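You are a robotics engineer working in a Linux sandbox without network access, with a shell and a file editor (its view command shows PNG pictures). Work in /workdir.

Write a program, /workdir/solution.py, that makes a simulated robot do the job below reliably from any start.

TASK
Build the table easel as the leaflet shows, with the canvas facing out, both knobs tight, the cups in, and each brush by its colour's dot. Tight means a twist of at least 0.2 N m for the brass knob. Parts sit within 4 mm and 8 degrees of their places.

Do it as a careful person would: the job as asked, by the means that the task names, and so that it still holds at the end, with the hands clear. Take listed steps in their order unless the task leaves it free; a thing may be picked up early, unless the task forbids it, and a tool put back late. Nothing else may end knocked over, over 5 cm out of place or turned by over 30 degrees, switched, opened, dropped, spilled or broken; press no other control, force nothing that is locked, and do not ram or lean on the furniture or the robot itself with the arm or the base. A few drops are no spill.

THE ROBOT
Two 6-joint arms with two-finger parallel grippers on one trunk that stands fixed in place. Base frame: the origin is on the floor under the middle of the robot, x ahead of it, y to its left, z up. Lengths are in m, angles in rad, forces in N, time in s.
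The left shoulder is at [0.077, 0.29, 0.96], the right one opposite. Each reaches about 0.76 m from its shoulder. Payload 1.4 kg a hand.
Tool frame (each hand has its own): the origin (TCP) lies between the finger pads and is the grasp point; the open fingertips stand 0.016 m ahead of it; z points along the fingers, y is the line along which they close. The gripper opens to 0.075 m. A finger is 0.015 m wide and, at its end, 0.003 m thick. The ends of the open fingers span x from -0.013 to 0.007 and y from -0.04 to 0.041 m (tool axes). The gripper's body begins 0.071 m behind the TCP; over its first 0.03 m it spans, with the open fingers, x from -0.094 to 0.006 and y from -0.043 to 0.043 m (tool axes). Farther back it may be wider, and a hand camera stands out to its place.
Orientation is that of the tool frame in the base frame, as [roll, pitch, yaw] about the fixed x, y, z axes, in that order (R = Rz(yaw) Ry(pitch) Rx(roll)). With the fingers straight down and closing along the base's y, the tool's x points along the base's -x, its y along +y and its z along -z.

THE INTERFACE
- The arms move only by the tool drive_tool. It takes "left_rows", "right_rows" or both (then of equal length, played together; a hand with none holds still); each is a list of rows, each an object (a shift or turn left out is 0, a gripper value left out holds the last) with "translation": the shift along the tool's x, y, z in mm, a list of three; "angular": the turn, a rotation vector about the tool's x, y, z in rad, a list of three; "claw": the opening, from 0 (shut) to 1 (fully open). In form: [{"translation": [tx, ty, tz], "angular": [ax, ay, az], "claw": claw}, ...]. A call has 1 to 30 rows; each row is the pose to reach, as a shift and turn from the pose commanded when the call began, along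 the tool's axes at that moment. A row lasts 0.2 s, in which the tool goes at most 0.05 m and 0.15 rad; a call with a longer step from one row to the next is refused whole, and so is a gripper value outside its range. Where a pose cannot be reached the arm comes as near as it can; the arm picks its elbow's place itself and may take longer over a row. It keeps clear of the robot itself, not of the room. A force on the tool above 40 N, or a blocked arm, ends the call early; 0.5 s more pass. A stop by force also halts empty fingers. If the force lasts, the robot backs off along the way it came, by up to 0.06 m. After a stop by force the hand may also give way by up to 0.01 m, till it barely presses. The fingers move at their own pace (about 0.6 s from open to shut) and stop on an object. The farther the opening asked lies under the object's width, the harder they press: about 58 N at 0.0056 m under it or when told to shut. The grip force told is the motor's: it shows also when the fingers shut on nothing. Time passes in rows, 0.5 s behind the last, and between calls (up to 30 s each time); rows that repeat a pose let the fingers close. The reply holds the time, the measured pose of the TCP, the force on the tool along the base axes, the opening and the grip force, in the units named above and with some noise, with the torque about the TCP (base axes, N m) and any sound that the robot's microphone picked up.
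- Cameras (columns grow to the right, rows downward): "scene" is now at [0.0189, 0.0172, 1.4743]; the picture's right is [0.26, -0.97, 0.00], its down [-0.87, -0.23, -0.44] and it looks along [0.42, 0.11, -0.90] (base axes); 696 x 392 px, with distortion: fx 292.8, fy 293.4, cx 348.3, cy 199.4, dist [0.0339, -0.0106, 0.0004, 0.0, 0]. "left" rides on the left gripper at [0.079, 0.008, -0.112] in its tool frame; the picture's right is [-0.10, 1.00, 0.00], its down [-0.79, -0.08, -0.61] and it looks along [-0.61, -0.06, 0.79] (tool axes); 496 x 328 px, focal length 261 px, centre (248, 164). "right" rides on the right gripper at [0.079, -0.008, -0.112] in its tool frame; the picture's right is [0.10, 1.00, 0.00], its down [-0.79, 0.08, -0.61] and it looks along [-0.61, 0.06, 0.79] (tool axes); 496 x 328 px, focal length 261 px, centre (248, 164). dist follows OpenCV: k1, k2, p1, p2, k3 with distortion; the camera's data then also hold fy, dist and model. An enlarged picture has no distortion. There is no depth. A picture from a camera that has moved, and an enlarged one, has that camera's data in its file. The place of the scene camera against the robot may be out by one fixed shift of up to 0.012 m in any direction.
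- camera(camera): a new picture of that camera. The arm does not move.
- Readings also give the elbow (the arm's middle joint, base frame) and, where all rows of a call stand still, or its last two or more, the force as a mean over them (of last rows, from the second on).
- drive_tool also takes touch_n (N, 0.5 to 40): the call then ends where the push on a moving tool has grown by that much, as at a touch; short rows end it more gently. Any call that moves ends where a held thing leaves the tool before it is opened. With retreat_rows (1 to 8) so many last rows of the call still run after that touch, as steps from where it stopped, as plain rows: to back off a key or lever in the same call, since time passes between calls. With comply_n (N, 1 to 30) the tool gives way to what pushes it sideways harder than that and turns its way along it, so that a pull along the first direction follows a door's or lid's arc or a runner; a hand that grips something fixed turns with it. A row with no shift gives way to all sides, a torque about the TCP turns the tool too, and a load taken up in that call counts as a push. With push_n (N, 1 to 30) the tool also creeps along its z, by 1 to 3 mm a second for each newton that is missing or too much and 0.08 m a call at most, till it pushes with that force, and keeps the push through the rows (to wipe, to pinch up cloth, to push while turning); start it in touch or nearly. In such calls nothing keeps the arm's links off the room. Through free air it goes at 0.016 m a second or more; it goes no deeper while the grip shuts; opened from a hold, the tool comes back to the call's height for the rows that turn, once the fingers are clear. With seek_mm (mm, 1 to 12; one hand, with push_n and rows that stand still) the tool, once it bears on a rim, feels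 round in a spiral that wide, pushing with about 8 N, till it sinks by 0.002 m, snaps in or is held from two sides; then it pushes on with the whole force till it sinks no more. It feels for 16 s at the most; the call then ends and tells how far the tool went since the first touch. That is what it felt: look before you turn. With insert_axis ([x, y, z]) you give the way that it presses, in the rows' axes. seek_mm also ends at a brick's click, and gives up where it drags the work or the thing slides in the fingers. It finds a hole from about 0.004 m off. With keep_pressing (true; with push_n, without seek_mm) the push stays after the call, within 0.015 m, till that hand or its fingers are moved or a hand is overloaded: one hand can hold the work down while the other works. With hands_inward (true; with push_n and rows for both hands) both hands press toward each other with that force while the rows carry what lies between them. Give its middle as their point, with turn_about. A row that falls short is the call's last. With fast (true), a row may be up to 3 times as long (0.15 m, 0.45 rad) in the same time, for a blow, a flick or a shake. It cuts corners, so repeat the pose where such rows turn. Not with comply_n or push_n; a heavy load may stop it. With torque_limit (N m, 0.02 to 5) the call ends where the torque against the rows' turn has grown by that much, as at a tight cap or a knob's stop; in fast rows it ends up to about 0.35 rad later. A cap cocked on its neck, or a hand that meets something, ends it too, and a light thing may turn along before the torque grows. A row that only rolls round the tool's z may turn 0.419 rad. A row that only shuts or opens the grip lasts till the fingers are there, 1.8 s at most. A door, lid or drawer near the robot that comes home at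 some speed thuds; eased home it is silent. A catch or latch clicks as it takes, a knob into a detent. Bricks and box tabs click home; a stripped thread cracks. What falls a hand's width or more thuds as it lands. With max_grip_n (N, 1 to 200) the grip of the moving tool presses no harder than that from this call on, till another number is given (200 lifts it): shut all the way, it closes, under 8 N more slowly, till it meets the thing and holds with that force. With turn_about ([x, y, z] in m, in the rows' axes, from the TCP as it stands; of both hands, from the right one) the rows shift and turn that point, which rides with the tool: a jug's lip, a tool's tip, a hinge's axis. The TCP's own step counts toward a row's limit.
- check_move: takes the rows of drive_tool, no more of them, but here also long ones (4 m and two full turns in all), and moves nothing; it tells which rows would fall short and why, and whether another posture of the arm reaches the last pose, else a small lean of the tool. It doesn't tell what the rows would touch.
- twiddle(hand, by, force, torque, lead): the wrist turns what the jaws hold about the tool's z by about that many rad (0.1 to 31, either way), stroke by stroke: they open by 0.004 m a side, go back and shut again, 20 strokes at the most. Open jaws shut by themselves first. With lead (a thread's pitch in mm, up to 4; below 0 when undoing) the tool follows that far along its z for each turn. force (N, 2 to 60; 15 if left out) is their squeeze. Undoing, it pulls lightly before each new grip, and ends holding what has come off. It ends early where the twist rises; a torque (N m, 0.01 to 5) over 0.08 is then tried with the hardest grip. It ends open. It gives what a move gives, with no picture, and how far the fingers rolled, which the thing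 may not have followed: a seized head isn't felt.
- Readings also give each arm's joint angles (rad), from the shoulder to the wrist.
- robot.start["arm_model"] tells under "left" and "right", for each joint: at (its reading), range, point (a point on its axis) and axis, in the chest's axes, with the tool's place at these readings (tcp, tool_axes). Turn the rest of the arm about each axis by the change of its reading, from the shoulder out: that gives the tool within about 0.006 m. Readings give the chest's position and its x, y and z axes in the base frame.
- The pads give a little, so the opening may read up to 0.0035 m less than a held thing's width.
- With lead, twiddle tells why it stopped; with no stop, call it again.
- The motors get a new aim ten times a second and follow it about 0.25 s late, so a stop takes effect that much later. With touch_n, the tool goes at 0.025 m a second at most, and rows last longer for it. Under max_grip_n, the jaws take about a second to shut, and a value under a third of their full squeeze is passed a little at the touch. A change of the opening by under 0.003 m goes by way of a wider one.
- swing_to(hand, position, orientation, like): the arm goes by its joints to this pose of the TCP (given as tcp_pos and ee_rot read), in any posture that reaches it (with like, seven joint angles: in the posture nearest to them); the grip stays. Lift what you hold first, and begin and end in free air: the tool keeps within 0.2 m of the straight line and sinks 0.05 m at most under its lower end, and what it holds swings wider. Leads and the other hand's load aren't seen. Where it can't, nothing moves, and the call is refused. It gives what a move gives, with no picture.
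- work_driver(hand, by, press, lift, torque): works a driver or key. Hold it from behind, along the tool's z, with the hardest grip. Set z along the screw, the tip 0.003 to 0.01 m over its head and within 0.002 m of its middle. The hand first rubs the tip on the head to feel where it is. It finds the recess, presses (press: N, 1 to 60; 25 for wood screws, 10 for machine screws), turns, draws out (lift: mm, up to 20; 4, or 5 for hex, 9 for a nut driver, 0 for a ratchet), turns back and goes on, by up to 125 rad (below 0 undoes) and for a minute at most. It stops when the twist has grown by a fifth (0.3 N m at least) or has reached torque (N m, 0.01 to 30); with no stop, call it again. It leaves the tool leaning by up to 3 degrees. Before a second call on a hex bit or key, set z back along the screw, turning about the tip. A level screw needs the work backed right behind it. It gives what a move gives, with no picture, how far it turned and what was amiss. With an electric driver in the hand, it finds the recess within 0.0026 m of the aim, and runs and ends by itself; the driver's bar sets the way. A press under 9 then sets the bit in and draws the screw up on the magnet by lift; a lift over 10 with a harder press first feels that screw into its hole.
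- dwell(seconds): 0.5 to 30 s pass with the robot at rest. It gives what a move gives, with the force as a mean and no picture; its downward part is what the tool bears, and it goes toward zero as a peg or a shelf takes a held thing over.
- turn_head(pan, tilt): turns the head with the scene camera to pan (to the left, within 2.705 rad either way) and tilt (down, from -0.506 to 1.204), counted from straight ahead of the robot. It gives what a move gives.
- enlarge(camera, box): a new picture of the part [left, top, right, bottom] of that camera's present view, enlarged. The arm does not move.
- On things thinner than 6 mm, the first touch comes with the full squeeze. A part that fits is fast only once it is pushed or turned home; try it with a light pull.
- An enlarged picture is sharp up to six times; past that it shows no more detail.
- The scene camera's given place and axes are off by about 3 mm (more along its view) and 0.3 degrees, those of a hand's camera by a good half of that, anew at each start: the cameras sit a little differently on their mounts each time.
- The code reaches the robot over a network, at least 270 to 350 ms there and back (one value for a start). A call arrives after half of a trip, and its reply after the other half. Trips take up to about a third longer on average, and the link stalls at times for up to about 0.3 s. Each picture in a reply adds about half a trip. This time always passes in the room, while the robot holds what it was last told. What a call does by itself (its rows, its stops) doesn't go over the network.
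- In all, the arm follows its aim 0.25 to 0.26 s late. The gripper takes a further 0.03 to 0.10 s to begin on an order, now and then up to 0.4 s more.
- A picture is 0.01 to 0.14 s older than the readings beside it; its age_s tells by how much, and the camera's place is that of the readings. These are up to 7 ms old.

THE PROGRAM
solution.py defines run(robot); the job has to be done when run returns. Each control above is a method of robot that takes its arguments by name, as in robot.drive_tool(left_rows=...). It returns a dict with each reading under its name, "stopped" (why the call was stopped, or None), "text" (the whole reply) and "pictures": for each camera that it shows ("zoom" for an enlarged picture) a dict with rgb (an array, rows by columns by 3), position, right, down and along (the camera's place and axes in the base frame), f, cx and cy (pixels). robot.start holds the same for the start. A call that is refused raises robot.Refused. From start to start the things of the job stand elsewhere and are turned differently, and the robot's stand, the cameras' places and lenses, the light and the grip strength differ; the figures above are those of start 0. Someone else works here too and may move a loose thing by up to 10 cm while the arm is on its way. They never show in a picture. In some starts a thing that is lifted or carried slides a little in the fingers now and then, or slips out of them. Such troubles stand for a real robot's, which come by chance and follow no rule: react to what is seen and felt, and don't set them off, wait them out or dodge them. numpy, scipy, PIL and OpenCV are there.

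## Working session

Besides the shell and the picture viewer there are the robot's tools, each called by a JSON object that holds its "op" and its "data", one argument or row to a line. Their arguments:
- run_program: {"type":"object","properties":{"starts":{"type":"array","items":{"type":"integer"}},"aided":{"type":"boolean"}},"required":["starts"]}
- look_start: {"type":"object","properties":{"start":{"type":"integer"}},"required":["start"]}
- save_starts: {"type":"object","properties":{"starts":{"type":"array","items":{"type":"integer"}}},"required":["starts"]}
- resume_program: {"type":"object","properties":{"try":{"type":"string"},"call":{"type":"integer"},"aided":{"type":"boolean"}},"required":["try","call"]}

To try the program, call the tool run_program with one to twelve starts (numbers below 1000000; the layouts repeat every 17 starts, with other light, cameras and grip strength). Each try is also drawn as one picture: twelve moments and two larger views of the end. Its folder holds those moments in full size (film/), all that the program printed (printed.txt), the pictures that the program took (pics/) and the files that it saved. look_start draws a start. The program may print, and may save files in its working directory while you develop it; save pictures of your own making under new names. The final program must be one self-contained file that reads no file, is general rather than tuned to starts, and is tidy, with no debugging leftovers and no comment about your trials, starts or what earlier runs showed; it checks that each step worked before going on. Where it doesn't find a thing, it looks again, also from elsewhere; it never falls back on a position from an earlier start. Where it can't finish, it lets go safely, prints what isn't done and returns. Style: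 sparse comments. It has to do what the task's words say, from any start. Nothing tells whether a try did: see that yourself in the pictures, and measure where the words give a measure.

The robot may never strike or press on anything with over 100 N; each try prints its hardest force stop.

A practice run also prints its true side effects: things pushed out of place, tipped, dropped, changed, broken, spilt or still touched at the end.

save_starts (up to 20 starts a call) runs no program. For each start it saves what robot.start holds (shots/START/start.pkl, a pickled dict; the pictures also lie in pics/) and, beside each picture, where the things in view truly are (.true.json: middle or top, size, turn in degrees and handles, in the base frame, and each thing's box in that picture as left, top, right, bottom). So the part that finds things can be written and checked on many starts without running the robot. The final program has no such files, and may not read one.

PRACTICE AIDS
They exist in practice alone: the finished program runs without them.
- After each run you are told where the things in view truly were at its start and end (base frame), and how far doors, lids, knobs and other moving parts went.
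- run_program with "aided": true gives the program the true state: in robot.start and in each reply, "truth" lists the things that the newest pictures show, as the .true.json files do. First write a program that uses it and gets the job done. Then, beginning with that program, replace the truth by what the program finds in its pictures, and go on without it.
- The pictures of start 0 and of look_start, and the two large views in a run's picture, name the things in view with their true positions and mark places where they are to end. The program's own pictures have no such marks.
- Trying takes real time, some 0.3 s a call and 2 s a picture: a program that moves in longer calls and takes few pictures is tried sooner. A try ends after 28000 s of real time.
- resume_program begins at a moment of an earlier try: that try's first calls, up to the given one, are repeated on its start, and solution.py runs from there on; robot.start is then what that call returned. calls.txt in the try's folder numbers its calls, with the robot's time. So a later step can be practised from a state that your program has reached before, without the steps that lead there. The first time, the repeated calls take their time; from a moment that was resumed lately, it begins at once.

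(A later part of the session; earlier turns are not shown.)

```bash
cd /workdir && cat src/f_robot.py
```

```text
from e_vision import *  #dev


# ---------------------------------------------------------------- what is believed about robot and parts

class Setback(Exception):
    """A step did not go as planned."""


class Belief:
    """One joint Gaussian over the errors of all that is estimated; each owner has a block in it."""

    def __init__(self):
        self.cov, self.owners = np.zeros((0, 0)), []

    def claim(self, owner, cov):
        self.cov = block_diag(self.cov, cov)
        self.owners.append(owner)
        return slice(len(self.cov) - len(cov), len(self.cov))

    def rates(self, block, M):
        out = np.zeros((6, len(self.cov)))
        out[:, block] = M
        return out

    def blur(self, block, cov, keep=1.0):
        self.cov[block] *= keep
        self.cov[:, block] *= keep
        self.cov[block, block] += cov

    def whiten(self, rates):
        """Nudges with these rates as L @ x with x unit normal, and what x tells about all errors."""
        L = np.linalg.cholesky(rates @ self.cov @ rates.T + 1e-9 * np.eye(len(rates)))
        return L, np.linalg.solve(L, rates @ self.cov).T

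    def learn(self, fit):
        change = fit.gain @ fit.x
        self.cov -= fit.gain @ (np.eye(len(fit.x)) - fit.cov) @ fit.gain.T
        for owner in self.owners:
            owner.correct(change[owner.block])


class Thing:
    """A part. Its place counts from the room, or from the tool of the arm that holds it."""

    def __init__(self, kind, belief):
        self.kind, self.belief = kind, belief
        self.block = belief.claim(self, spread(0, 0))
        self.place = self.arm = None
        self.fitted = False

    @property
    def shape(self):
        return SHAPES[self.kind]

    @property
    def T(self):
        return self.arm.H @ self.place if self.arm else self.place

    @property
    def middle(self):
        return apply(self.T, self.shape.middle)

    def put(self, place, cov, arm=None, about=None):
        self.place, self.arm = place, arm
        self.blur(cov, 0.0, about)

    def blur(self, cov, keep=1.0, about=None):
        """Adds doubt: about the grasp point if held, else about the middle or a given point."""
        if about is None:
            about = np.zeros(3) if self.arm else self.middle
        M = lever(self.place[:3, 3] - about)
        if self.kind in ROUND:
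            M = M @ block_diag(np.eye(3), np.eye(3) - np.outer(self.place[:3, 2], self.place[:3, 2]))
        self.belief.blur(self.block, M @ cov @ M.T, keep)

    def doubt(self):
        d = np.diag(self.belief.cov)[self.block]
        return math.sqrt(abs(d[:3].sum() + np.median(d[3:]) * self.shape.radius ** 2))

    def rates(self):
        if not self.arm:
            return self.belief.rates(self.block, np.eye(6))
        return self.arm.rates_at(self.T) + self.belief.rates(self.block, np.kron(np.eye(2), self.arm.H[:3, :3]))

    def correct(self, change):
        if self.place is not None:
            self.place = nudged(self.place, change)


class Finger:
    def __init__(self, arm, side):
        self.arm, self.side = arm, side

    @property
    def shape(self):
        return FINGERS[self.side]

    @property
    def T(self):
        return self.arm.H @ pose(EY * self.side * self.arm.width / 2)

    def rates(self):
        return self.arm.rates_at(self.T)


class Eye:
    """What the head's camera and the hands' cameras have in common."""
    gains = np.ones(3)

    def picture(self, around=None, margin=0.03):
        """The whole view, or the part round some points enlarged."""
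        zoom = 1
        if around is not None:
            uv = self.whole.project(np.atleast_2d(around))
            pad = margin * self.whole.f / norm(np.atleast_2d(around).mean(0) - self.camera[:3, 3])
            zoom = min(6, (self.whole.size / (np.ptp(uv, axis=0) + 2 * pad)).min())
        if zoom < 1.2:
            view = self.whole = View(self.robot.camera(camera=self.name)['pictures'][self.name], self)
        else:
            size = np.ceil(self.whole.size / zoom)
            corner = np.clip((uv.min(0) + uv.max(0) - size) / 2, 0, self.whole.size - size).round()
            box = [int(v) for v in (*corner, *(corner + size))]
            view = View(self.robot.enlarge(camera=self.name, box=box)['pictures']['zoom'], self)
        self.told(view.told)
        view.n = getattr(self.robot, 'n', 0)  #dev
        return view


class Head(Eye):
    name = 'scene'

    def __init__(self, robot, belief):
        self.robot, self.belief = robot, belief
        self.block = belief.claim(self, spread(0, 0))
        self.camera = self.whole = None

    def turn(self, pan, tilt):
        self.robot.turn_head(pan=pan, tilt=tilt)
        self.robot.dwell(seconds=0.5)
        self.camera = None
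        self.belief.blur(self.block, spread(4, 0.007), 0.0)
        return self.picture()

    def told(self, T):
        if self.camera is None:
            self.camera = T
        self.belief.blur(self.block, spread(0.05, 0.0001))

    def rates(self):
        return self.belief.rates(self.block, np.eye(6))

    def correct(self, change):
        if self.camera is not None:
            self.camera = nudged(self.camera, change)


class Arm(Eye):
    """An arm with its camera. Poses are true ones: pictures teach it how far its readings are off."""
    ERRORS = np.array([
        [0.025] * 6,                                   # the joints' zeros
        [0.0, 0.004, 0.004, 0.015, 0.02, 0.02],        # sag for each N m
        [0.0, 0.002, 0.002, 0.004, 0.004, 0.004],      # play taken up by gravity
        [0.002] * 6,                                   # play taken up by the last move
        [0.005] * 6,                                   # the joints' gains
        [0.0012, 0.0012, 0.0012, 0.002, 0.002, 0.003], # what changes from stop to stop
        [0.009, 0.009, 0.009, 0.008, 0.008, 0.008],    # the shoulder's place
        [0.0018, 0.0018, 0.003, 0.004, 0.004, 0.004]]) # the camera's place on the hand
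    USUAL = np.array([0, 0.5, -0.2, -0.9, 0, 0])

    def __init__(self, robot, name, belief):
        self.robot, self.name, self.belief = robot, name, belief
        self.side = 1 if name == 'left' else -1
        self.chain = Chain(robot.start['arm_model'][name], np.array(robot.start['chest position']))
        self.block = belief.claim(self, np.diag(self.ERRORS.ravel() ** 2))
        self.errors, self.drift, self.angles = np.zeros((8, 6)), np.zeros(6), None
        self.fingers = [Finger(self, side) for side in (-1, 1)]
        self.whole = View(robot.start['pictures'][name], self)
        self.aim = self.pose_in(robot.start)
        self.lens = inv(self.aim) @ self.whole.told
        self.read(robot.start)
        self.parked, self.grip_limit = False, 200

    def pose_in(self, reply):
        return pose(reply[self.name + '_tcp_pos'], from_rpy(reply[self.name + '_ee_rot']))

    def read(self, reply):
        self.width, self.grip = reply[self.name + '_gripper_width'], reply[self.name + '_finger_force']
        self.force = np.array(reply.get(self.name + '_mean force', reply[self.name + '_force']))
        self.torque = np.array(reply[self.name + '_torque'])
        self.stands_at(self.pose_in(reply))

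    def told(self, T):
        self.stands_at(T @ inv(self.lens))

    def stands_at(self, reading):
        angles = self.chain.solve(reading)
        if self.angles is not None:
            keep = math.exp(-0.01 - norm(angles - self.angles) / 0.2)
            self.unsettle(1 - keep ** 2, keep)
        self.reading, self.angles = reading, angles
        self.terms = self.error_terms(angles, self.drift)
        self.correct(np.zeros(self.errors.size))

    def unsettle(self, amount, keep=1.0):
        block = slice(self.block.start + 30, self.block.start + 36)
        self.belief.blur(block, np.diag(self.ERRORS[5] ** 2) * amount, keep)

    def error_terms(self, q, drift):
        T, points, axes = self.chain.forward(q)
        centres = np.vstack([(points[1:4] + points[2:5]) / 2, apply(T, [[-0.044, 0, -0.15], [-0.04, 0, -0.085]])])
        weights = np.triu(np.ones((6, 6)))[:, 1:] * [12.8, 9.8, 4.9, 3.9, 6.9]
        moment = weights @ centres - weights.sum(1, keepdims=True) * points
        load = moment[:, 0] * axes[:, 1] - moment[:, 1] * axes[:, 0]
        return np.array([np.ones(6), load, np.tanh(load / 0.05), drift, q - self.USUAL, np.ones(6)])

    def correct(self, change):
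        self.errors += change.reshape(8, 6)
        self.mount = shifted(turned_about(np.eye(4), self.chain.shoulder, self.errors[6, 3:]), self.errors[6, :3])
        self.q = self.angles + (self.terms * self.errors[:6]).sum(0)
        self.H = self.tool(self.q)
        self.camera = self.H @ self.lens @ nudged(np.eye(4), self.errors[7])

    def rates_at(self, T):
        J = self.chain.jacobian(self.q)
        M = np.hstack([J * term for term in self.terms] + [lever(self.H[:3, 3] - self.chain.shoulder), 0 * J])
        return self.belief.rates(self.block, lever(T[:3, 3] - self.H[:3, 3]) @ M)

    def rates(self):
        out = self.rates_at(self.camera)
        out[:, self.block.stop - 6:self.block.stop] = np.kron(np.eye(2), self.camera[:3, :3])
        return out

    def tool(self, q):
        return self.mount @ self.chain.forward(q)[0]

    def joints(self, H):
        return self.chain.solve(inv(self.mount) @ H)

    def slack(self, q):
        return np.minimum(self.chain.slack(q - self.q + self.angles), self.chain.slack(q) + 0.02)

    def body(self, q, width):
        """The shapes of forearm, wrist, palm, camera and the two fingers, each with its pose."""
        fore, wrist, H = (self.mount @ T for T in self.chain.links(q))
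        return [(FOREARM, fore), (WRIST, wrist), (PALM, H), (CAMERAS[self.side], H)] + [
            (FINGERS[side], H @ pose(EY * side * width / 2)) for side in (-1, 1)]

    def command(self, H):
        """The pose to ask for so that the tool truly gets to H."""
        q = self.joints(H)
        terms = self.error_terms(q - self.q + self.angles, self.drift)
        terms[[3, 5]] *= math.exp(-norm(q - self.q) / 0.2)
        return self.chain.forward(q - (terms * self.errors[:6]).sum(0))[0]

    def send(self, aims, jaws=None, **options):
        """Plays commanded poses, one a row. Gives why the arm was stopped, or None."""
        while aims:
            steps = list(itertools.takewhile(lambda M: norm(rotvec(M[:3, :3])) < 2.6,
                                             (inv(self.aim) @ A for A in aims[:30])))
            rows = [{'translation': (M[:3, 3] / MM).tolist(), 'angular': rotvec(M[:3, :3]).tolist()} for M in steps]
            if jaws is not None:
                rows[0]['claw'] = float(np.clip(jaws / OPENING, 0, 1))
            reply = self.robot.drive_tool(**{self.name + '_rows': rows}, **options)
            for step in np.diff(self.chain.solve(np.array([self.aim] + aims[:len(rows)])), axis=0):
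                self.drift = np.clip(self.drift + step / 0.007, -1, 1)
            self.aim, aims = aims[len(rows) - 1], aims[len(rows):]
            self.unsettle(0.1, 0.95)
            self.read(reply)
            self.parked = False
            if reply['stopped']:
                note('stopped', reply['stopped'])  #dev
                self.aim = self.reading
                return reply['stopped']
        return None

    def rows(self, poses, pace, turn=0.12):
        aims = [self.aim]
        for H in poses:
            start, step = aims[-1], gap(self.command(H), aims[-1])
            count = math.ceil(max(norm(step[:3]) / pace, norm(step[3:]) / turn, 1))
            aims += [nudged(start, step * k / count) for k in range(1, count + 1)]
        return aims[1:]

    def play(self, aims, jaws=None):
        if self.send(aims, jaws):
            raise Setback('the %s arm met something' % self.name)

    def glide(self, poses, pace=0.012, jaws=None):
        """Moves on straight lines through true poses."""
        self.play(self.rows(poses, pace), jaws)

    def settle(self, H, within=0.7 * MM):
        """Gets close to a pose in spite of the joints' friction, by a tremble that dies away."""
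        aims = self.rows([H], 0.01)[:-1]
        for _ in range(3):
            q = self.chain.solve(self.command(H))
            self.play(aims + [self.chain.forward(q + a * MM)[0] for a in (8, 8, -6, -6, 4, 4, -2, -2, 0, 0)])
            aims, off = [], gap(H, self.H)
            note('  settle', off / MM)  #dev
            if norm(off[:3]) < within:
                break
            within *= 1.4

    def set_jaws(self, width, limit=200):
        options = {'max_grip_n': limit} if limit != self.grip_limit else {}
        self.grip_limit = limit
        self.send([self.aim] * 2, width, **options)

    def swing_to(self, aim):
        self.read(self.robot.swing_to(hand=self.name, position=aim[:3, 3].tolist(), orientation=to_rpy(aim[:3, :3])))
        self.aim = aim
```

```bash
cd /workdir && cat src/g_world.py
```

```text
from f_robot import *  #dev


# ---------------------------------------------------------------- finding and following the parts

PARTS = ('canvas', 'ledge', 'clamp', 'rail', *BRUSH_COLOURS, 'upright', 'upright', 'brace',
         'cup', 'cup', 'knob', 'knob', 'peg', 'peg')
RESTS = {  # the ways in which a part can lie, as turns about its y; the usual ones come first
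    'canvas': ([0], [90]), 'ledge': ([0], [-90, 90, 164]), 'clamp': ([0, 9.4], [-90, 90, 180]),
    'rail': ([0], [90]), 'brace': ([0], [90]), 'upright': ([0], [90]), 'peg': ([90], [0]),
    'cup': ([0], [90, 180]), 'knob': ([0], [90, 180]), **{colour: ([0], [90]) for colour in BRUSH_COLOURS}}


def resting(kind, degrees):
    """A part's pose on the plane z = 0, its middle over the origin."""
    T = spin(EY, degrees)
    X = apply(T, SHAPES[kind].points)
    return shifted(T, -np.array([*(X.min(0) + X.max(0))[:2] / 2, X[:, 2].min()]))


class World:
    def __init__(self, robot):
        self.robot, self.belief = robot, Belief()
        self.head = Head(robot, self.belief)
        self.arms = [Arm(robot, name, self.belief) for name in ('left', 'right')]
        self.things = [Thing(kind, self.belief) for kind in PARTS]
        self.kit = None

    def known(self):
        return [t for t in self.things if t.place is not None]

    def other(self, arm):
        return self.arms[arm is self.arms[0]]

    def blockers(self, eye, but=None):
        """What hides things from an eye: that which stands in the room, and that which rides with it."""
        room = [(s, self.kit, -0.3 * MM) for s in [BASE] + PROPS + RACKS if s is not but]
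        room += [(t.shape, t.T, 0.3 * MM) for t in self.known() if t is not but and t.arm is not eye]
        riders = [(t.shape, t.T, 1.5 * MM) for t in self.known() if t is not but and t.arm is eye]
        for arm in self.arms:
            body = arm.body(arm.q, arm.width)
            fingers = [(f.shape, f.T, 1.2 * MM) for f in arm.fingers if f is not but]
            if arm is eye:
                riders += fingers + [(PALM, arm.H, 3 * MM)]
            else:
                room += fingers + [(s, T, 4 * MM) for s, T in body[:4]]
        return room, [(s, inv(eye.camera) @ T, grow) for s, T, grow in riders]

    def weigh(self, views, things, fixtures=(), tries=1500):
        """Fits things, and the cameras along with them, to the views."""
        owners = list(dict.fromkeys(v.eye for v in views)) + things
        L, gain = self.belief.whiten(np.vstack([o.rates() for o in owners]))
        rows = dict(zip(owners, L.reshape(-1, 6, len(L))))
        sights = []
        for v in views:
            sights += [Sight(v, t.shape, t.T, rows[t], rows[v.eye], *self.blockers(v.eye, t), t) for t in things]
            sights += [Sight(v, s, self.kit, 0 * L[:6], rows[v.eye], *self.blockers(v.eye, s)) for s in fixtures]
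        fit = Fit(sights, tries)
        fit.gain = gain
        return fit

    def in_view(self, view, shape, T):
        middle = apply(T, shape.middle)
        depth = (middle - view.T[:3, 3]) @ view.T[:3, 2]
        if depth < shape.radius:
            return depth > -shape.radius
        return view.inside(view.project(middle), -1.3 * shape.radius / depth * view.f)

    def orient(self, view, but=()):
        """Places a camera by the board and the well known parts; parts that are not where they were get doubted."""
        marks = [t for t in self.known() if not t.arm and t not in but and t.doubt() < 1.5 * MM
                 and self.in_view(view, t.shape, t.T)]
        fixtures = [s for s in [BASE] + PROPS + RACKS if self.in_view(view, s, self.kit)] + [MAT]
        for tries in (1500, 6000):
            fit = self.weigh([view], marks, fixtures, tries)
            before = view.T  #dev
            if fit.count < 40 or fit.match > 0.5:
                break
            if view.eye is not self.head and tries == 1500:
                view.eye.unsettle(25)
        if fit.count < 40 or fit.match < 0.5:
            note('orient FAILED', view.eye.name, fit.count, fit.match)  #dev
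            return False
        self.belief.learn(fit)
        note('  orient', view.eye.name, fit.count, fit.match, fit.x @ fit.x, gap(view.T, before) / MM)  #dev
        for s in fit.sights:
            if s.thing and len(s.match) > 25 and s.match.mean() < 0.35:
                note('doubt', s.thing.kind, len(s.match), s.match.mean())  #dev
                s.thing.blur(spread(2, 0.03))
        self.balance(view)
        return True

    def balance(self, view):
        grid = itertools.product(np.linspace(MAT.low[0], MAT.high[0], 22)[1:-1], np.linspace(-0.4, 0.4, 60), [0])
        X = apply(self.kit, list(grid))
        X = X[Sight(view, MAT, self.kit, None, None, *self.blockers(view.eye)).shown(X, view.T)]
        if len(X) > 200:
            view.eye.gains = MAT_COLOUR / np.median(view.rgb[view.pixels(view.project(X))], axis=0)

    def follow(self, thing, views, tries=1500):
        """Refines a part's pose. True if it was seen, False if it is not there, None if it is out of sight."""
        views = [v for v in views if self.in_view(v, thing.shape, thing.T)]
        if not views:
            return None
        fit = self.weigh(views, [thing], tries=tries)
        before = thing.T  #dev
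        if fit.count < 16:
            return None
        seen = fit.match > 0.5 + 2 / fit.count and fit.colour() > 0.3
        if seen:
            self.belief.learn(fit)
        note('  follow' if seen else 'follow FAILED', thing.kind, *[f'{s.view.eye.name[0]}{len(s.match)}:{s.match.sum() / max(len(s.match), 1):.2f}' for s in fit.sights], 'col', fit.colour(), 'x2', fit.x @ fit.x, gap(thing.T, before) / MM)  #dev
        return bool(seen)

    def look(self, views, thing=None):
        """Takes in new views. Tells whether the given part was seen in them."""
        for view in views:
            self.orient(view, [thing])
        seen = self.follow(thing, views) if thing else None
        for other in self.known():
            if other is not thing and not other.arm and other.doubt() > 1.5 * MM:
                self.follow(other, views, 500)
        for view in views:  #dev
            keep_view(self, view)  #dev
        return seen

    def find_kit(self, view):
        """Finds the green mat and fits the board's outlines to the picture."""
        hsv = cv2.cvtColor(cv2.GaussianBlur(view.rgb.astype(np.float32), (0, 0), 1.2), cv2.COLOR_RGB2HSV)
        best = None
        for hues in ((62, 172), (100, 200), (48, 120)):
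            mask = cv2.morphologyEx(cv2.inRange(hsv, (hues[0], 0.08, 50), (hues[1], 0.34, 220)),
                                    cv2.MORPH_OPEN, np.ones((3, 3)))
            _, labels, stats, _ = cv2.connectedComponentsWithStats(mask)
            for label in np.flatnonzero(stats[1:, cv2.CC_STAT_AREA] > 3000) + 1:
                eye = view.T[:3, 3]
                flat = view.on_level(np.argwhere(labels == label)[:, ::-1], eye[2] - 1) - eye
                a, b, c, _ = cv2.boxPoints(cv2.minAreaRect(flat[:, :2].astype(np.float32)))
                short, long = sorted((a - b, c - b), key=norm)
                middle = eye + np.array([*(a + c) / 2, -1]) * (MAT.high[1] - MAT.low[1]) / norm(long)
                for turn in (0, math.pi):
                    kit = pose(middle, rot(EZ * (heading(short) + turn))) @ pose(-EX * MAT.middle[0])
                    moves = np.diag([0.015, 0.015, 0.015, 0, 0, 0.03])
                    fit = Fit([Sight(view, s, kit, moves, 0 * moves) for s in [MAT, BASE] + RACKS], 4000)
                    if best is None or fit.match > best[0]:
                        best = fit.match, nudged(kit, moves @ fit.x)
            if best and best[0] > 0.55:
                note('kit', best[0], best[1][:3, 3] / MM, heading(best[1][:3, 0]) / DEG)  #dev
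                self.kit = best[1]
                self.balance(view)
                return True
        return False

    def likely_poses(self, thing, view, rests):
        """Poses on the table at which the part's outline and colour fit a view, the best first."""
        shape, eye = thing.shape, view.T[:3, 3]
        paint = shape.paints[0]
        mask = view.painted(paint).astype(np.uint8)
        lookalikes = [(t.shape, t.T) for t in self.known() if paint in t.shape.paints or t.kind == 'canvas']
        for s, T in lookalikes + [(s, self.kit) for s in [BASE] * (paint == 'wood')]:
            for corners in s.corners:
                if ((apply(T, corners) - eye) @ view.T[:3, 2]).min() > 0.03:
                    cv2.fillConvexPoly(mask, cv2.convexHull(view.project(apply(T, corners)).astype(np.int32)), 0)
        near = cv2.blur(mask.astype(np.float32), (int(0.012 * view.f / (eye[2] - self.kit[2, 3])) + 1,) * 2) > 0.15
        grid = np.stack(np.meshgrid(np.arange(-0.3, 0.24, 0.003), np.arange(-0.62, 0.66, 0.003), [0.0]), -1)
        grid = apply(self.kit, grid.reshape(-1, 3))
        found, still = [], np.zeros((6, 1))
        for degrees in rests:
            rest = resting(thing.kind, degrees)
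            heart = apply(rest, shape.spots[shape.paints == paint, :3].mean(0))
            rest = shifted(rest, -heart * [1, 1, 0])
            uv = view.project(grid + EZ * heart[2])
            places = grid[view.inside(uv) & near[view.pixels(uv)]]
            cells, members = np.unique((places[:, :2] / 0.12).round(), axis=0, return_inverse=True)
            reach = np.linalg.norm(apply(rest, shape.points)[:, :2], axis=1).max()
            turns = 1 if thing.kind in ROUND and degrees != 90 else 4 * int(np.clip(reach / 0.004, 4, 18))
            for cell, yaw in itertools.product(range(len(cells)), np.arange(turns) * 360 / turns):
                here, lie = places[members.ravel() == cell], pose(R=self.kit[:3, :3]) @ spin(EZ, yaw) @ rest
                scale = view.f / norm(here.mean(0) - eye)
                sight = Sight(view, shape, shifted(lie, here.mean(0)), still, still)
                sight.prepare(np.zeros(1), shape.radius * scale / 6)
                if len(sight.X) > 15:
                    v, u = view.pixels(view.project(sight.X + (here - here.mean(0))[:, None]))
                    score = (1 / (1 + (view.distances()[way_of(sight.normal), v, u] / (0.002 * scale)) ** 2)).mean(1)
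                    found += [(score[k], shifted(lie, here[k])) for k in np.argsort(-score)[:12:3]]
        chosen = []
        for score, T in sorted(found, key=lambda f: -f[0])[:400]:
            if score > 0.4 and len(chosen) < 10 and all(
                    norm(apply(T, shape.middle) - apply(U, shape.middle)) > 0.008 or norm(gap(T, U)[3:]) > 0.6 for U in chosen):
                chosen.append(T)
        return [self.set_down(thing, T, eye) for T in chosen]

    def set_down(self, thing, T, eye):
        """Slides a pose along the line of sight onto the lowest level at which the part has room."""
        racked = T[2, 2] > 0.9 and thing.shape.high[2] > 0.09
        below = [(s, self.kit) for s in [MAT] + ([] if racked else [BASE] + PROPS + RACKS)]
        ray = apply(T, thing.shape.middle) - eye
        foot = apply(T, thing.shape.points)[:, 2].min() - self.kit[2, 3]
        for level in (-MAT_THICK, 0, REST_HEIGHT + thing.shape.low[2] / MM, REST_HEIGHT, 19, BASE_TOP):
            lower = shifted(T, ray * (level * MM - foot) / ray[2])
            if clearance([(thing.shape, shifted(lower, EZ * up)) for up in (0, 0.005, 0.01)], below, 0) > -2 * MM:
                break
        return lower

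    def best_pose(self, thing, poses, view):
        """Fits the part from each pose; gives the poses that are borne out, the best first."""
        fits = []
        for T in poses:
            self.suppose(thing, T)
            fit = self.weigh([view], [thing], tries=400)
            T = nudged(T, fit.sights[0].moves @ fit.x)
            others = [(t.shape, t.T) for t in self.known() if t is not thing] + [(LEAFLET, self.kit)]
            if fit.count > 15 and fit.evidence() > 0 and clearance([(thing.shape, T)], others, 0) > -4 * MM:
                fits.append((fit.evidence(), T))
        thing.place = None
        return [T for _, T in sorted(fits, key=lambda f: -f[0])]

    def suppose(self, thing, T):
        lean = min(0.2, 0.004 / thing.shape.radius)
        thing.put(T, spread(3, np.array([lean, lean, 0.12])))

    def find(self, thing, views):
        """Looks for a part all over the views, and confirms it in an enlarged picture."""
        thing.place = thing.arm = None
        for rests in RESTS[thing.kind]:
            for view in views:
                poses = self.best_pose(thing, self.likely_poses(thing, view, rests), view)
                for _ in range(2):
                    if not poses:
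                        break
                    middle = apply(poses[0], thing.shape.middle)
                    close = view.eye.picture(apply(poses[0], thing.shape.points))
                    here = [norm(apply(T, thing.shape.middle) - middle) < 0.02 for T in poses]
                    for T in self.best_pose(thing, itertools.compress(poses, here), close)[:1]:
                        self.suppose(thing, T)
                        if self.follow(thing, [close]):
                            keep_view(self, close)  #dev
                            return True
                    thing.place = None
                    poses = [T for T, done in zip(poses, here) if not done]
        return False

    def overviews(self):
        """Three enlarged pictures that cover the table round the mat."""
        views = []
        for y in (-0.33, 0.35, 0.0):
            corners = [(x, y + dy, z) for x, z in ((-0.25, 0), (0.1, 0.2)) for dy in (-0.22, 0.22)]
            views.append(self.head.picture(apply(self.kit, corners), 0.0))
            self.orient(views[-1])
        return views
```

```bash
cd /workdir && cat src/h_plan.py
```

```text
from g_world import *  #dev


# ---------------------------------------------------------------- grasps and paths

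class Grasp:
    """The tool's pose on a part; point lies between the pads, and the fingertips end dip below it (mm)."""

    def __init__(self, point, yaw, tilt, width, cost=0.0, dip=99, frame=np.eye(4)):
        R = tool_axes(yaw * DEG, tilt * DEG)
        beyond = np.clip((dip - 5.7 * abs(R[2, 0])) / max(-R[2, 2], 0.01), 3, 14)
        self.G = at_mm(*point) @ frame @ pose(R=R) @ at_mm(z=beyond - 16)
        self.width, self.cost = width * MM, cost


def bar_grasps(kind):
    """Across the bar; leaning to the front, where that keeps the hand's camera clear of the uprights."""
    (front, _, bottom), (back, _, top) = SHAPES[kind].low / MM, SHAPES[kind].high / MM
    top = min(top, 11.8)
    leans = {'brace': (0, 8, 12, 16, 20), 'ledge': (0, 8, 12, 16), 'clamp': (0, 9), 'rail': (0, 10, 18)}[kind]
    for lean, yaw, tilt, y in itertools.product(leans, (90, -90), range(-60, 61, 5), range(-30, 41, 10)):
        frame = spin(EY, -lean)
        width = frame[:3, 0] @ [back - front, 0, top - bottom]
        point = np.array([back, y, top]) - frame[:3, 0] * width / 2 - frame[:3, 2] * (0 if lean else 5)
        yield Grasp(point, yaw, tilt, width, (lean / 20) ** 2 + (y / 60) ** 2 + (tilt / 80) ** 2, 6.5, frame)


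def grasps(kind):
    product = itertools.product
    if kind in BARS:
        return list(bar_grasps(kind))
    if kind == 'upright':
        return [Grasp((0, 0, z), yaw, tilt, 14 if yaw else 20, ((tilt - 50) / 60) ** 2 + z / 400)
                for z, yaw, tilt in product((180, 165, 150, 130, 110), (0, 90), range(20, 101, 10))]
    if kind == 'canvas':
        return [Grasp((0, y, 89), yaw, tilt, 12.9, (y / 60) ** 2)
                for y, yaw, tilt in product(range(-40, 41, 10), (90, -90), range(-60, 61, 5))]
    if kind == 'peg':
        return [Grasp((0, 0, z), 0, tilt, 14, ((tilt - 40) / 60) ** 2 + ((z + 10) / 6) ** 2, 5, spin(EY, -90))
                for z, tilt in product((-10, -12, -14), range(-20, 61, 5))]
    if kind == 'cup':
        return [Grasp((0, 0, z), 0, tilt, 30, (tilt / 90) ** 2, 7) for z, tilt in product((28, 32), range(-60, 91, 10))]
    if kind == 'knob':
        return [Grasp((0, 0, 9.5), 0, tilt, 25.8, (tilt / 60) ** 2, 6.5) for tilt in range(-40, 61, 5)]
    return [Grasp((0, 0, z), 0, tilt, 14, ((tilt - 30) / 60) ** 2 + z / 60)
            for z, tilt in product((52, 60, 76), range(-30, 91, 10))]


def twins(kind):
    """The turns that leave a part looking the same."""
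    count = {'peg': 8, 'upright': 2, 'brace': 2, 'rail': 2}.get(kind, 24 if kind in ROUND else 1)
    return np.array([spin(EZ, 360 * k / count) for k in range(count)])


class Planner(World):
    MARGIN = 0.022

    def obstacles(self, arm, but=None):
        other = self.other(arm)
        return ([(s, self.kit) for s in [TABLE, LEAFLET, MAT, BASE] + PROPS + RACKS] + [(TRUNK, arm.mount)]
                + [(t.shape, t.T) for t in self.known() if t.arm is not arm and t is not but]
                + other.body(other.q, other.width)[:6 * (but is None)])

    def room(self, arm, q, width, obstacles, enough, load=()):
        """The clearance of fingers and load, or that of the rest of the arm less a margin."""
        body = arm.body(q, width)
        near = clearance(body[4:] + [(s, body[2][1] @ T) for s, T in load], obstacles, enough)
        return clearance(body[:4], obstacles, near + 4 * MM) - 4 * MM

    def route(self, arm, goal):
        """A free path in joint space, by two trees that grow toward each other."""
        obstacles, rng = self.obstacles(arm), np.random.default_rng(0)
        load = [(t.shape, t.place) for t in self.known() if t.arm is arm]
        ends = arm.q, goal
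        tools = [arm.tool(q) for q in ends]
        rooms = [self.room(arm, q, arm.width, obstacles, self.MARGIN, load) - 2 * MM for q in ends]

        def length(step):
            return norm(step[:3]) + 0.18 * norm(step[3:])

        def advance(a, b):
            done = s = 0.0
            while done < 1:
                q = a + (b - a) * s
                need = min(self.MARGIN, *(r + 0.12 * length(gap(arm.tool(q), H)) for r, H in zip(rooms, tools)))
                spare = self.room(arm, q, arm.width, obstacles, 0.05, load) - need
                if spare < 0:
                    break
                done, s = s, min(1.0, s + (spare + 0.012) / max(length(arm.chain.jacobian(q) @ (b - a)), 1e-6))
            return done

        def grow(tree, target):
            branch = min(tree, key=lambda path: norm(path[-1] - target))
            done = advance(branch[-1], target)
            if done > 0.1:
                tree.append(branch + [branch[-1] + (target - branch[-1]) * (done if done == 1 else 0.8 * done)])
            return done

        def cut_short(path):
            if len(path) < 3:
                return path
            last = next((k for k in range(len(path) - 1, 1, -1) if advance(path[0], path[k]) == 1), 1)
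            return [path[0]] + cut_short(path[last:])

        if advance(*ends) == 1:
            return list(ends)
        trees = [[[q]] for q in ends]
        for k in range(300):
            up = np.array([0, -0.5, 0, 0.1, 0, 0]) * rng.uniform(0.2, 1.5)
            target = ends[k % 2] + (ends[1 - k % 2] - ends[k % 2]) * rng.uniform() ** 2 + up
            target = target + rng.normal(size=6) * min(0.02 * k, 0.5)
            target = np.clip(target, arm.chain.limits[0] + 0.15, arm.chain.limits[1] - 0.15)
            if arm.slack(target) > 0.08 and norm(arm.joints(arm.tool(target)) - target) < 0.01:
                if grow(trees[k % 2], target) > 0.1 and grow(trees[1 - k % 2], trees[k % 2][-1][-1]) == 1:
                    note('  route', k)  #dev
                    return cut_short(trees[0][-1] + trees[1][-1][-2::-1])
        raise Setback('no free way for the %s arm' % arm.name)

    def travel(self, arm, H, jaws=None):
        """Takes the tool to a pose through free air."""
        path = self.route(arm, arm.joints(H))
        offsets = np.linspace(arm.chain.solve(arm.aim) - path[0], arm.chain.solve(arm.command(H)) - path[-1], len(path))
        path = np.array(path) + offsets
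        fine = np.vstack([np.linspace(a, b, int(np.abs(b - a).max() / 0.01) + 2) for a, b in zip(path, path[1:])])
        poses = [arm.chain.forward(q)[0] for q in fine]
        steps = np.array([gap(B, A) for A, B in zip(poses, poses[1:])])
        time = np.max([np.linalg.norm(steps[:, :3], axis=1) / 0.04, np.linalg.norm(steps[:, 3:], axis=1) / 0.12,
                       np.abs(np.diff(fine, axis=0)).max(1) / 0.16], axis=0).cumsum()
        count = math.ceil(time[-1]) + 2
        pace = np.minimum(np.minimum(np.arange(count), np.arange(count)[::-1]) + 1, 3).cumsum()
        marks = np.searchsorted(time, pace[:-1] / pace[-1] * time[-1])
        arm.play([poses[k] for k in marks] + [poses[-1]], jaws)
        off = gap(arm.aim, arm.reading)
        if norm(off[:3]) > 6 * MM or norm(off[3:]) > 0.025:
            note('travel OFF', off / MM)  #dev
            arm.swing_to(arm.aim)

    def park(self, arm):
        if not arm.parked:
            self.travel(arm, self.parking(arm))
            arm.parked = True

    def parking(self, arm):
        return pose([0.2, 0.58 * arm.side, 1.03], tool_axes(arm.side * 1.1, 0.4))

    def view_from_hand(self, arm, targets, busy=(), unlike=None):
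        """Brings a free hand's camera to where it sees the points, from another side than unlike does."""
        targets = np.atleast_2d(targets)
        middle, options = targets.mean(0), []
        first = unit((self.head.camera[:3, 3] if unlike is None else unlike) - middle)
        for yaw, dip, roll, distance in itertools.product(range(0, 360, 15), (20, 30, 40, 50, 65), (0, 25, -25), (0.22, 0.27, 0.34)):
            along = rot(EZ * yaw * DEG) @ rot(EY * dip * DEG) @ rot(EX * roll * DEG)
            C = pose(middle - along[:, 0] * distance, along[:, [1, 2, 0]]) @ spin(EX, -14)
            H = C @ inv(arm.lens)
            cost = 4 * distance + abs(roll) / 100 + 3 * max(0, 0.9 - angle(-along[:, 0], first))
            options.append((cost + norm(H[:3, 3] - arm.H[:3, 3]), H, C[:3, 3]))
        joints = arm.joints(np.array([H for _, H, _ in options]))
        obstacles = self.obstacles(arm) + list(busy)
        blockers = self.blockers(arm)[0] + [(s, T, 5 * MM) for s, T in busy]
        for k in sorted(np.flatnonzero(arm.slack(joints) > 0.1), key=lambda k: options[k][0]):
            _, H, eye = options[k]
            X = targets + unit(eye - targets) * 0.02
            if unhidden(eye, X, blockers).all() and self.room(arm, joints[k], OPENING, obstacles, 0.04) > 0.03:
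                self.travel(arm, H, OPENING)
                return True
        return False

    def strain(self, arm, poses):
        """A cost for being near the ends of the arm's reach, over the last axis of an array of poses."""
        q = arm.joints(poses)
        slack = arm.slack(q).min(-1)
        cost = 2 * np.maximum(0, 1 - slack / 0.18) ** 2 + 0.08 * (q[..., 4:] ** 2).sum(-1).mean(-1)
        return np.where(slack > 0.025, cost, np.inf)

    def crowding(self, arm, poses, width, obstacles):
        least = 8 * MM
        for q in arm.joints(np.array(poses)):
            least = self.room(arm, q, width, obstacles, least)
            if least < 0.5 * MM:
                return np.inf
        return 1.5 * (1 - least / (8 * MM)) ** 2

    def way_out(self, arm, H, width, obstacles):
        """The cost, opening and offset with which the open hand best comes to or leaves a pose."""
        best, back = (np.inf, None, None), -H[:3, 2]
        for extra, cost in ((16, 0.0), (10, 0.15), (6, 0.5)):
            jaws = min(width + extra * MM, OPENING)
            if cost + self.crowding(arm, [H], jaws, obstacles) < best[0]:
                for k, way in enumerate((back, unit(back + EZ), EZ)):
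                    poses = np.array([shifted(H, way * d) for d in (0, 0.012, 0.025, 0.04)])
                    total = cost + 0.05 * k + self.strain(arm, poses)
                    if total < best[0]:
                        total += self.crowding(arm, poses, jaws, obstacles)
                        best = min(best, (total, jaws, way * 0.04), key=lambda option: option[0])
        return best

    def choose_grasp(self, thing, T, seats, limit=np.inf):
        """The cheapest plan to take a part at T and to bring it into one of the seats, or None."""
        options, choices, turns = [], grasps(thing.kind), twins(thing.kind)
        Gs = np.array([g.G for g in choices])[:, None, None]
        starts, prices = [T @ S for S in turns], np.zeros(len(turns))
        if thing.kind == 'canvas':
            leans = np.array([0, 5, 9, 13, 17, 21])
            starts = [turned_about(T, apply(T, EZ * 0.089), -T[:3, 1] * lean * DEG) for lean in leans]
            prices = (leans / 15) ** 2
        picks = np.array([[S, shifted(S, EZ * 0.035)] for S in starts]) @ Gs
        ends = list(itertools.product(seats, turns))
        places = np.concatenate([seat.way() @ turns[:, None] for seat in seats]) @ Gs
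        for arm in self.arms:
            costs = self.strain(arm, picks) + prices, self.strain(arm, places) + [seat.cost for seat, _ in ends]
            far = sum(norm(P[:3, 3] - arm.chain.shoulder) for P in (T, seats[0].short(0)))
            options += [(far + g.cost + costs[0][k].min() + costs[1][k].min(), far + g.cost, arm, k, costs)
                        for k, g in enumerate(choices)]
        best, obstacles = None, self.obstacles(self.arms[0], thing)

        def cheapest(bounds, rate, limit):
            found = (limit, None)
            for j in np.argsort(bounds):
                if bounds[j] < found[0] - 0.05:
                    found = min(found, (*rate(j), j), key=lambda option: option[0])
            return found

        def rate_pick(j):
            cost, jaws, offset = self.way_out(arm, picks[k, j, 0], grasp.width, obstacles)
            return max(cost + prices[j], costs[0][k, j]), jaws, offset

        def rate_place(j):
            return (costs[1][k, j] + self.crowding(arm, places[k, j, ::-1], grasp.width + 4 * MM, obstacles),)

        good = 0
        for bound, price, arm, k, costs in sorted(options, key=lambda option: option[0]):
            if bound >= limit or good > 25:
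                break
            grasp = choices[k]
            if clearance([(PALM, grasp.G), (CAMERAS[arm.side], grasp.G)], [(thing.shape, np.eye(4))], 0.01) < 4 * MM:
                continue
            place = cheapest(costs[1][k], rate_place, limit - price - costs[0][k].min())
            if place[1] is not None:
                good += best is not None
                pick = cheapest(costs[0][k], rate_pick, limit - price - place[0])
                if pick[1] is not None:
                    limit = price + place[0] + pick[0]
                    best = SimpleNamespace(cost=limit, arm=arm, grasp=grasp, jaws=pick[1], offset=pick[2],
                                           turn=inv(T) @ starts[pick[3]], seat=ends[place[1]][0], twin=ends[place[1]][1])
        return best
```

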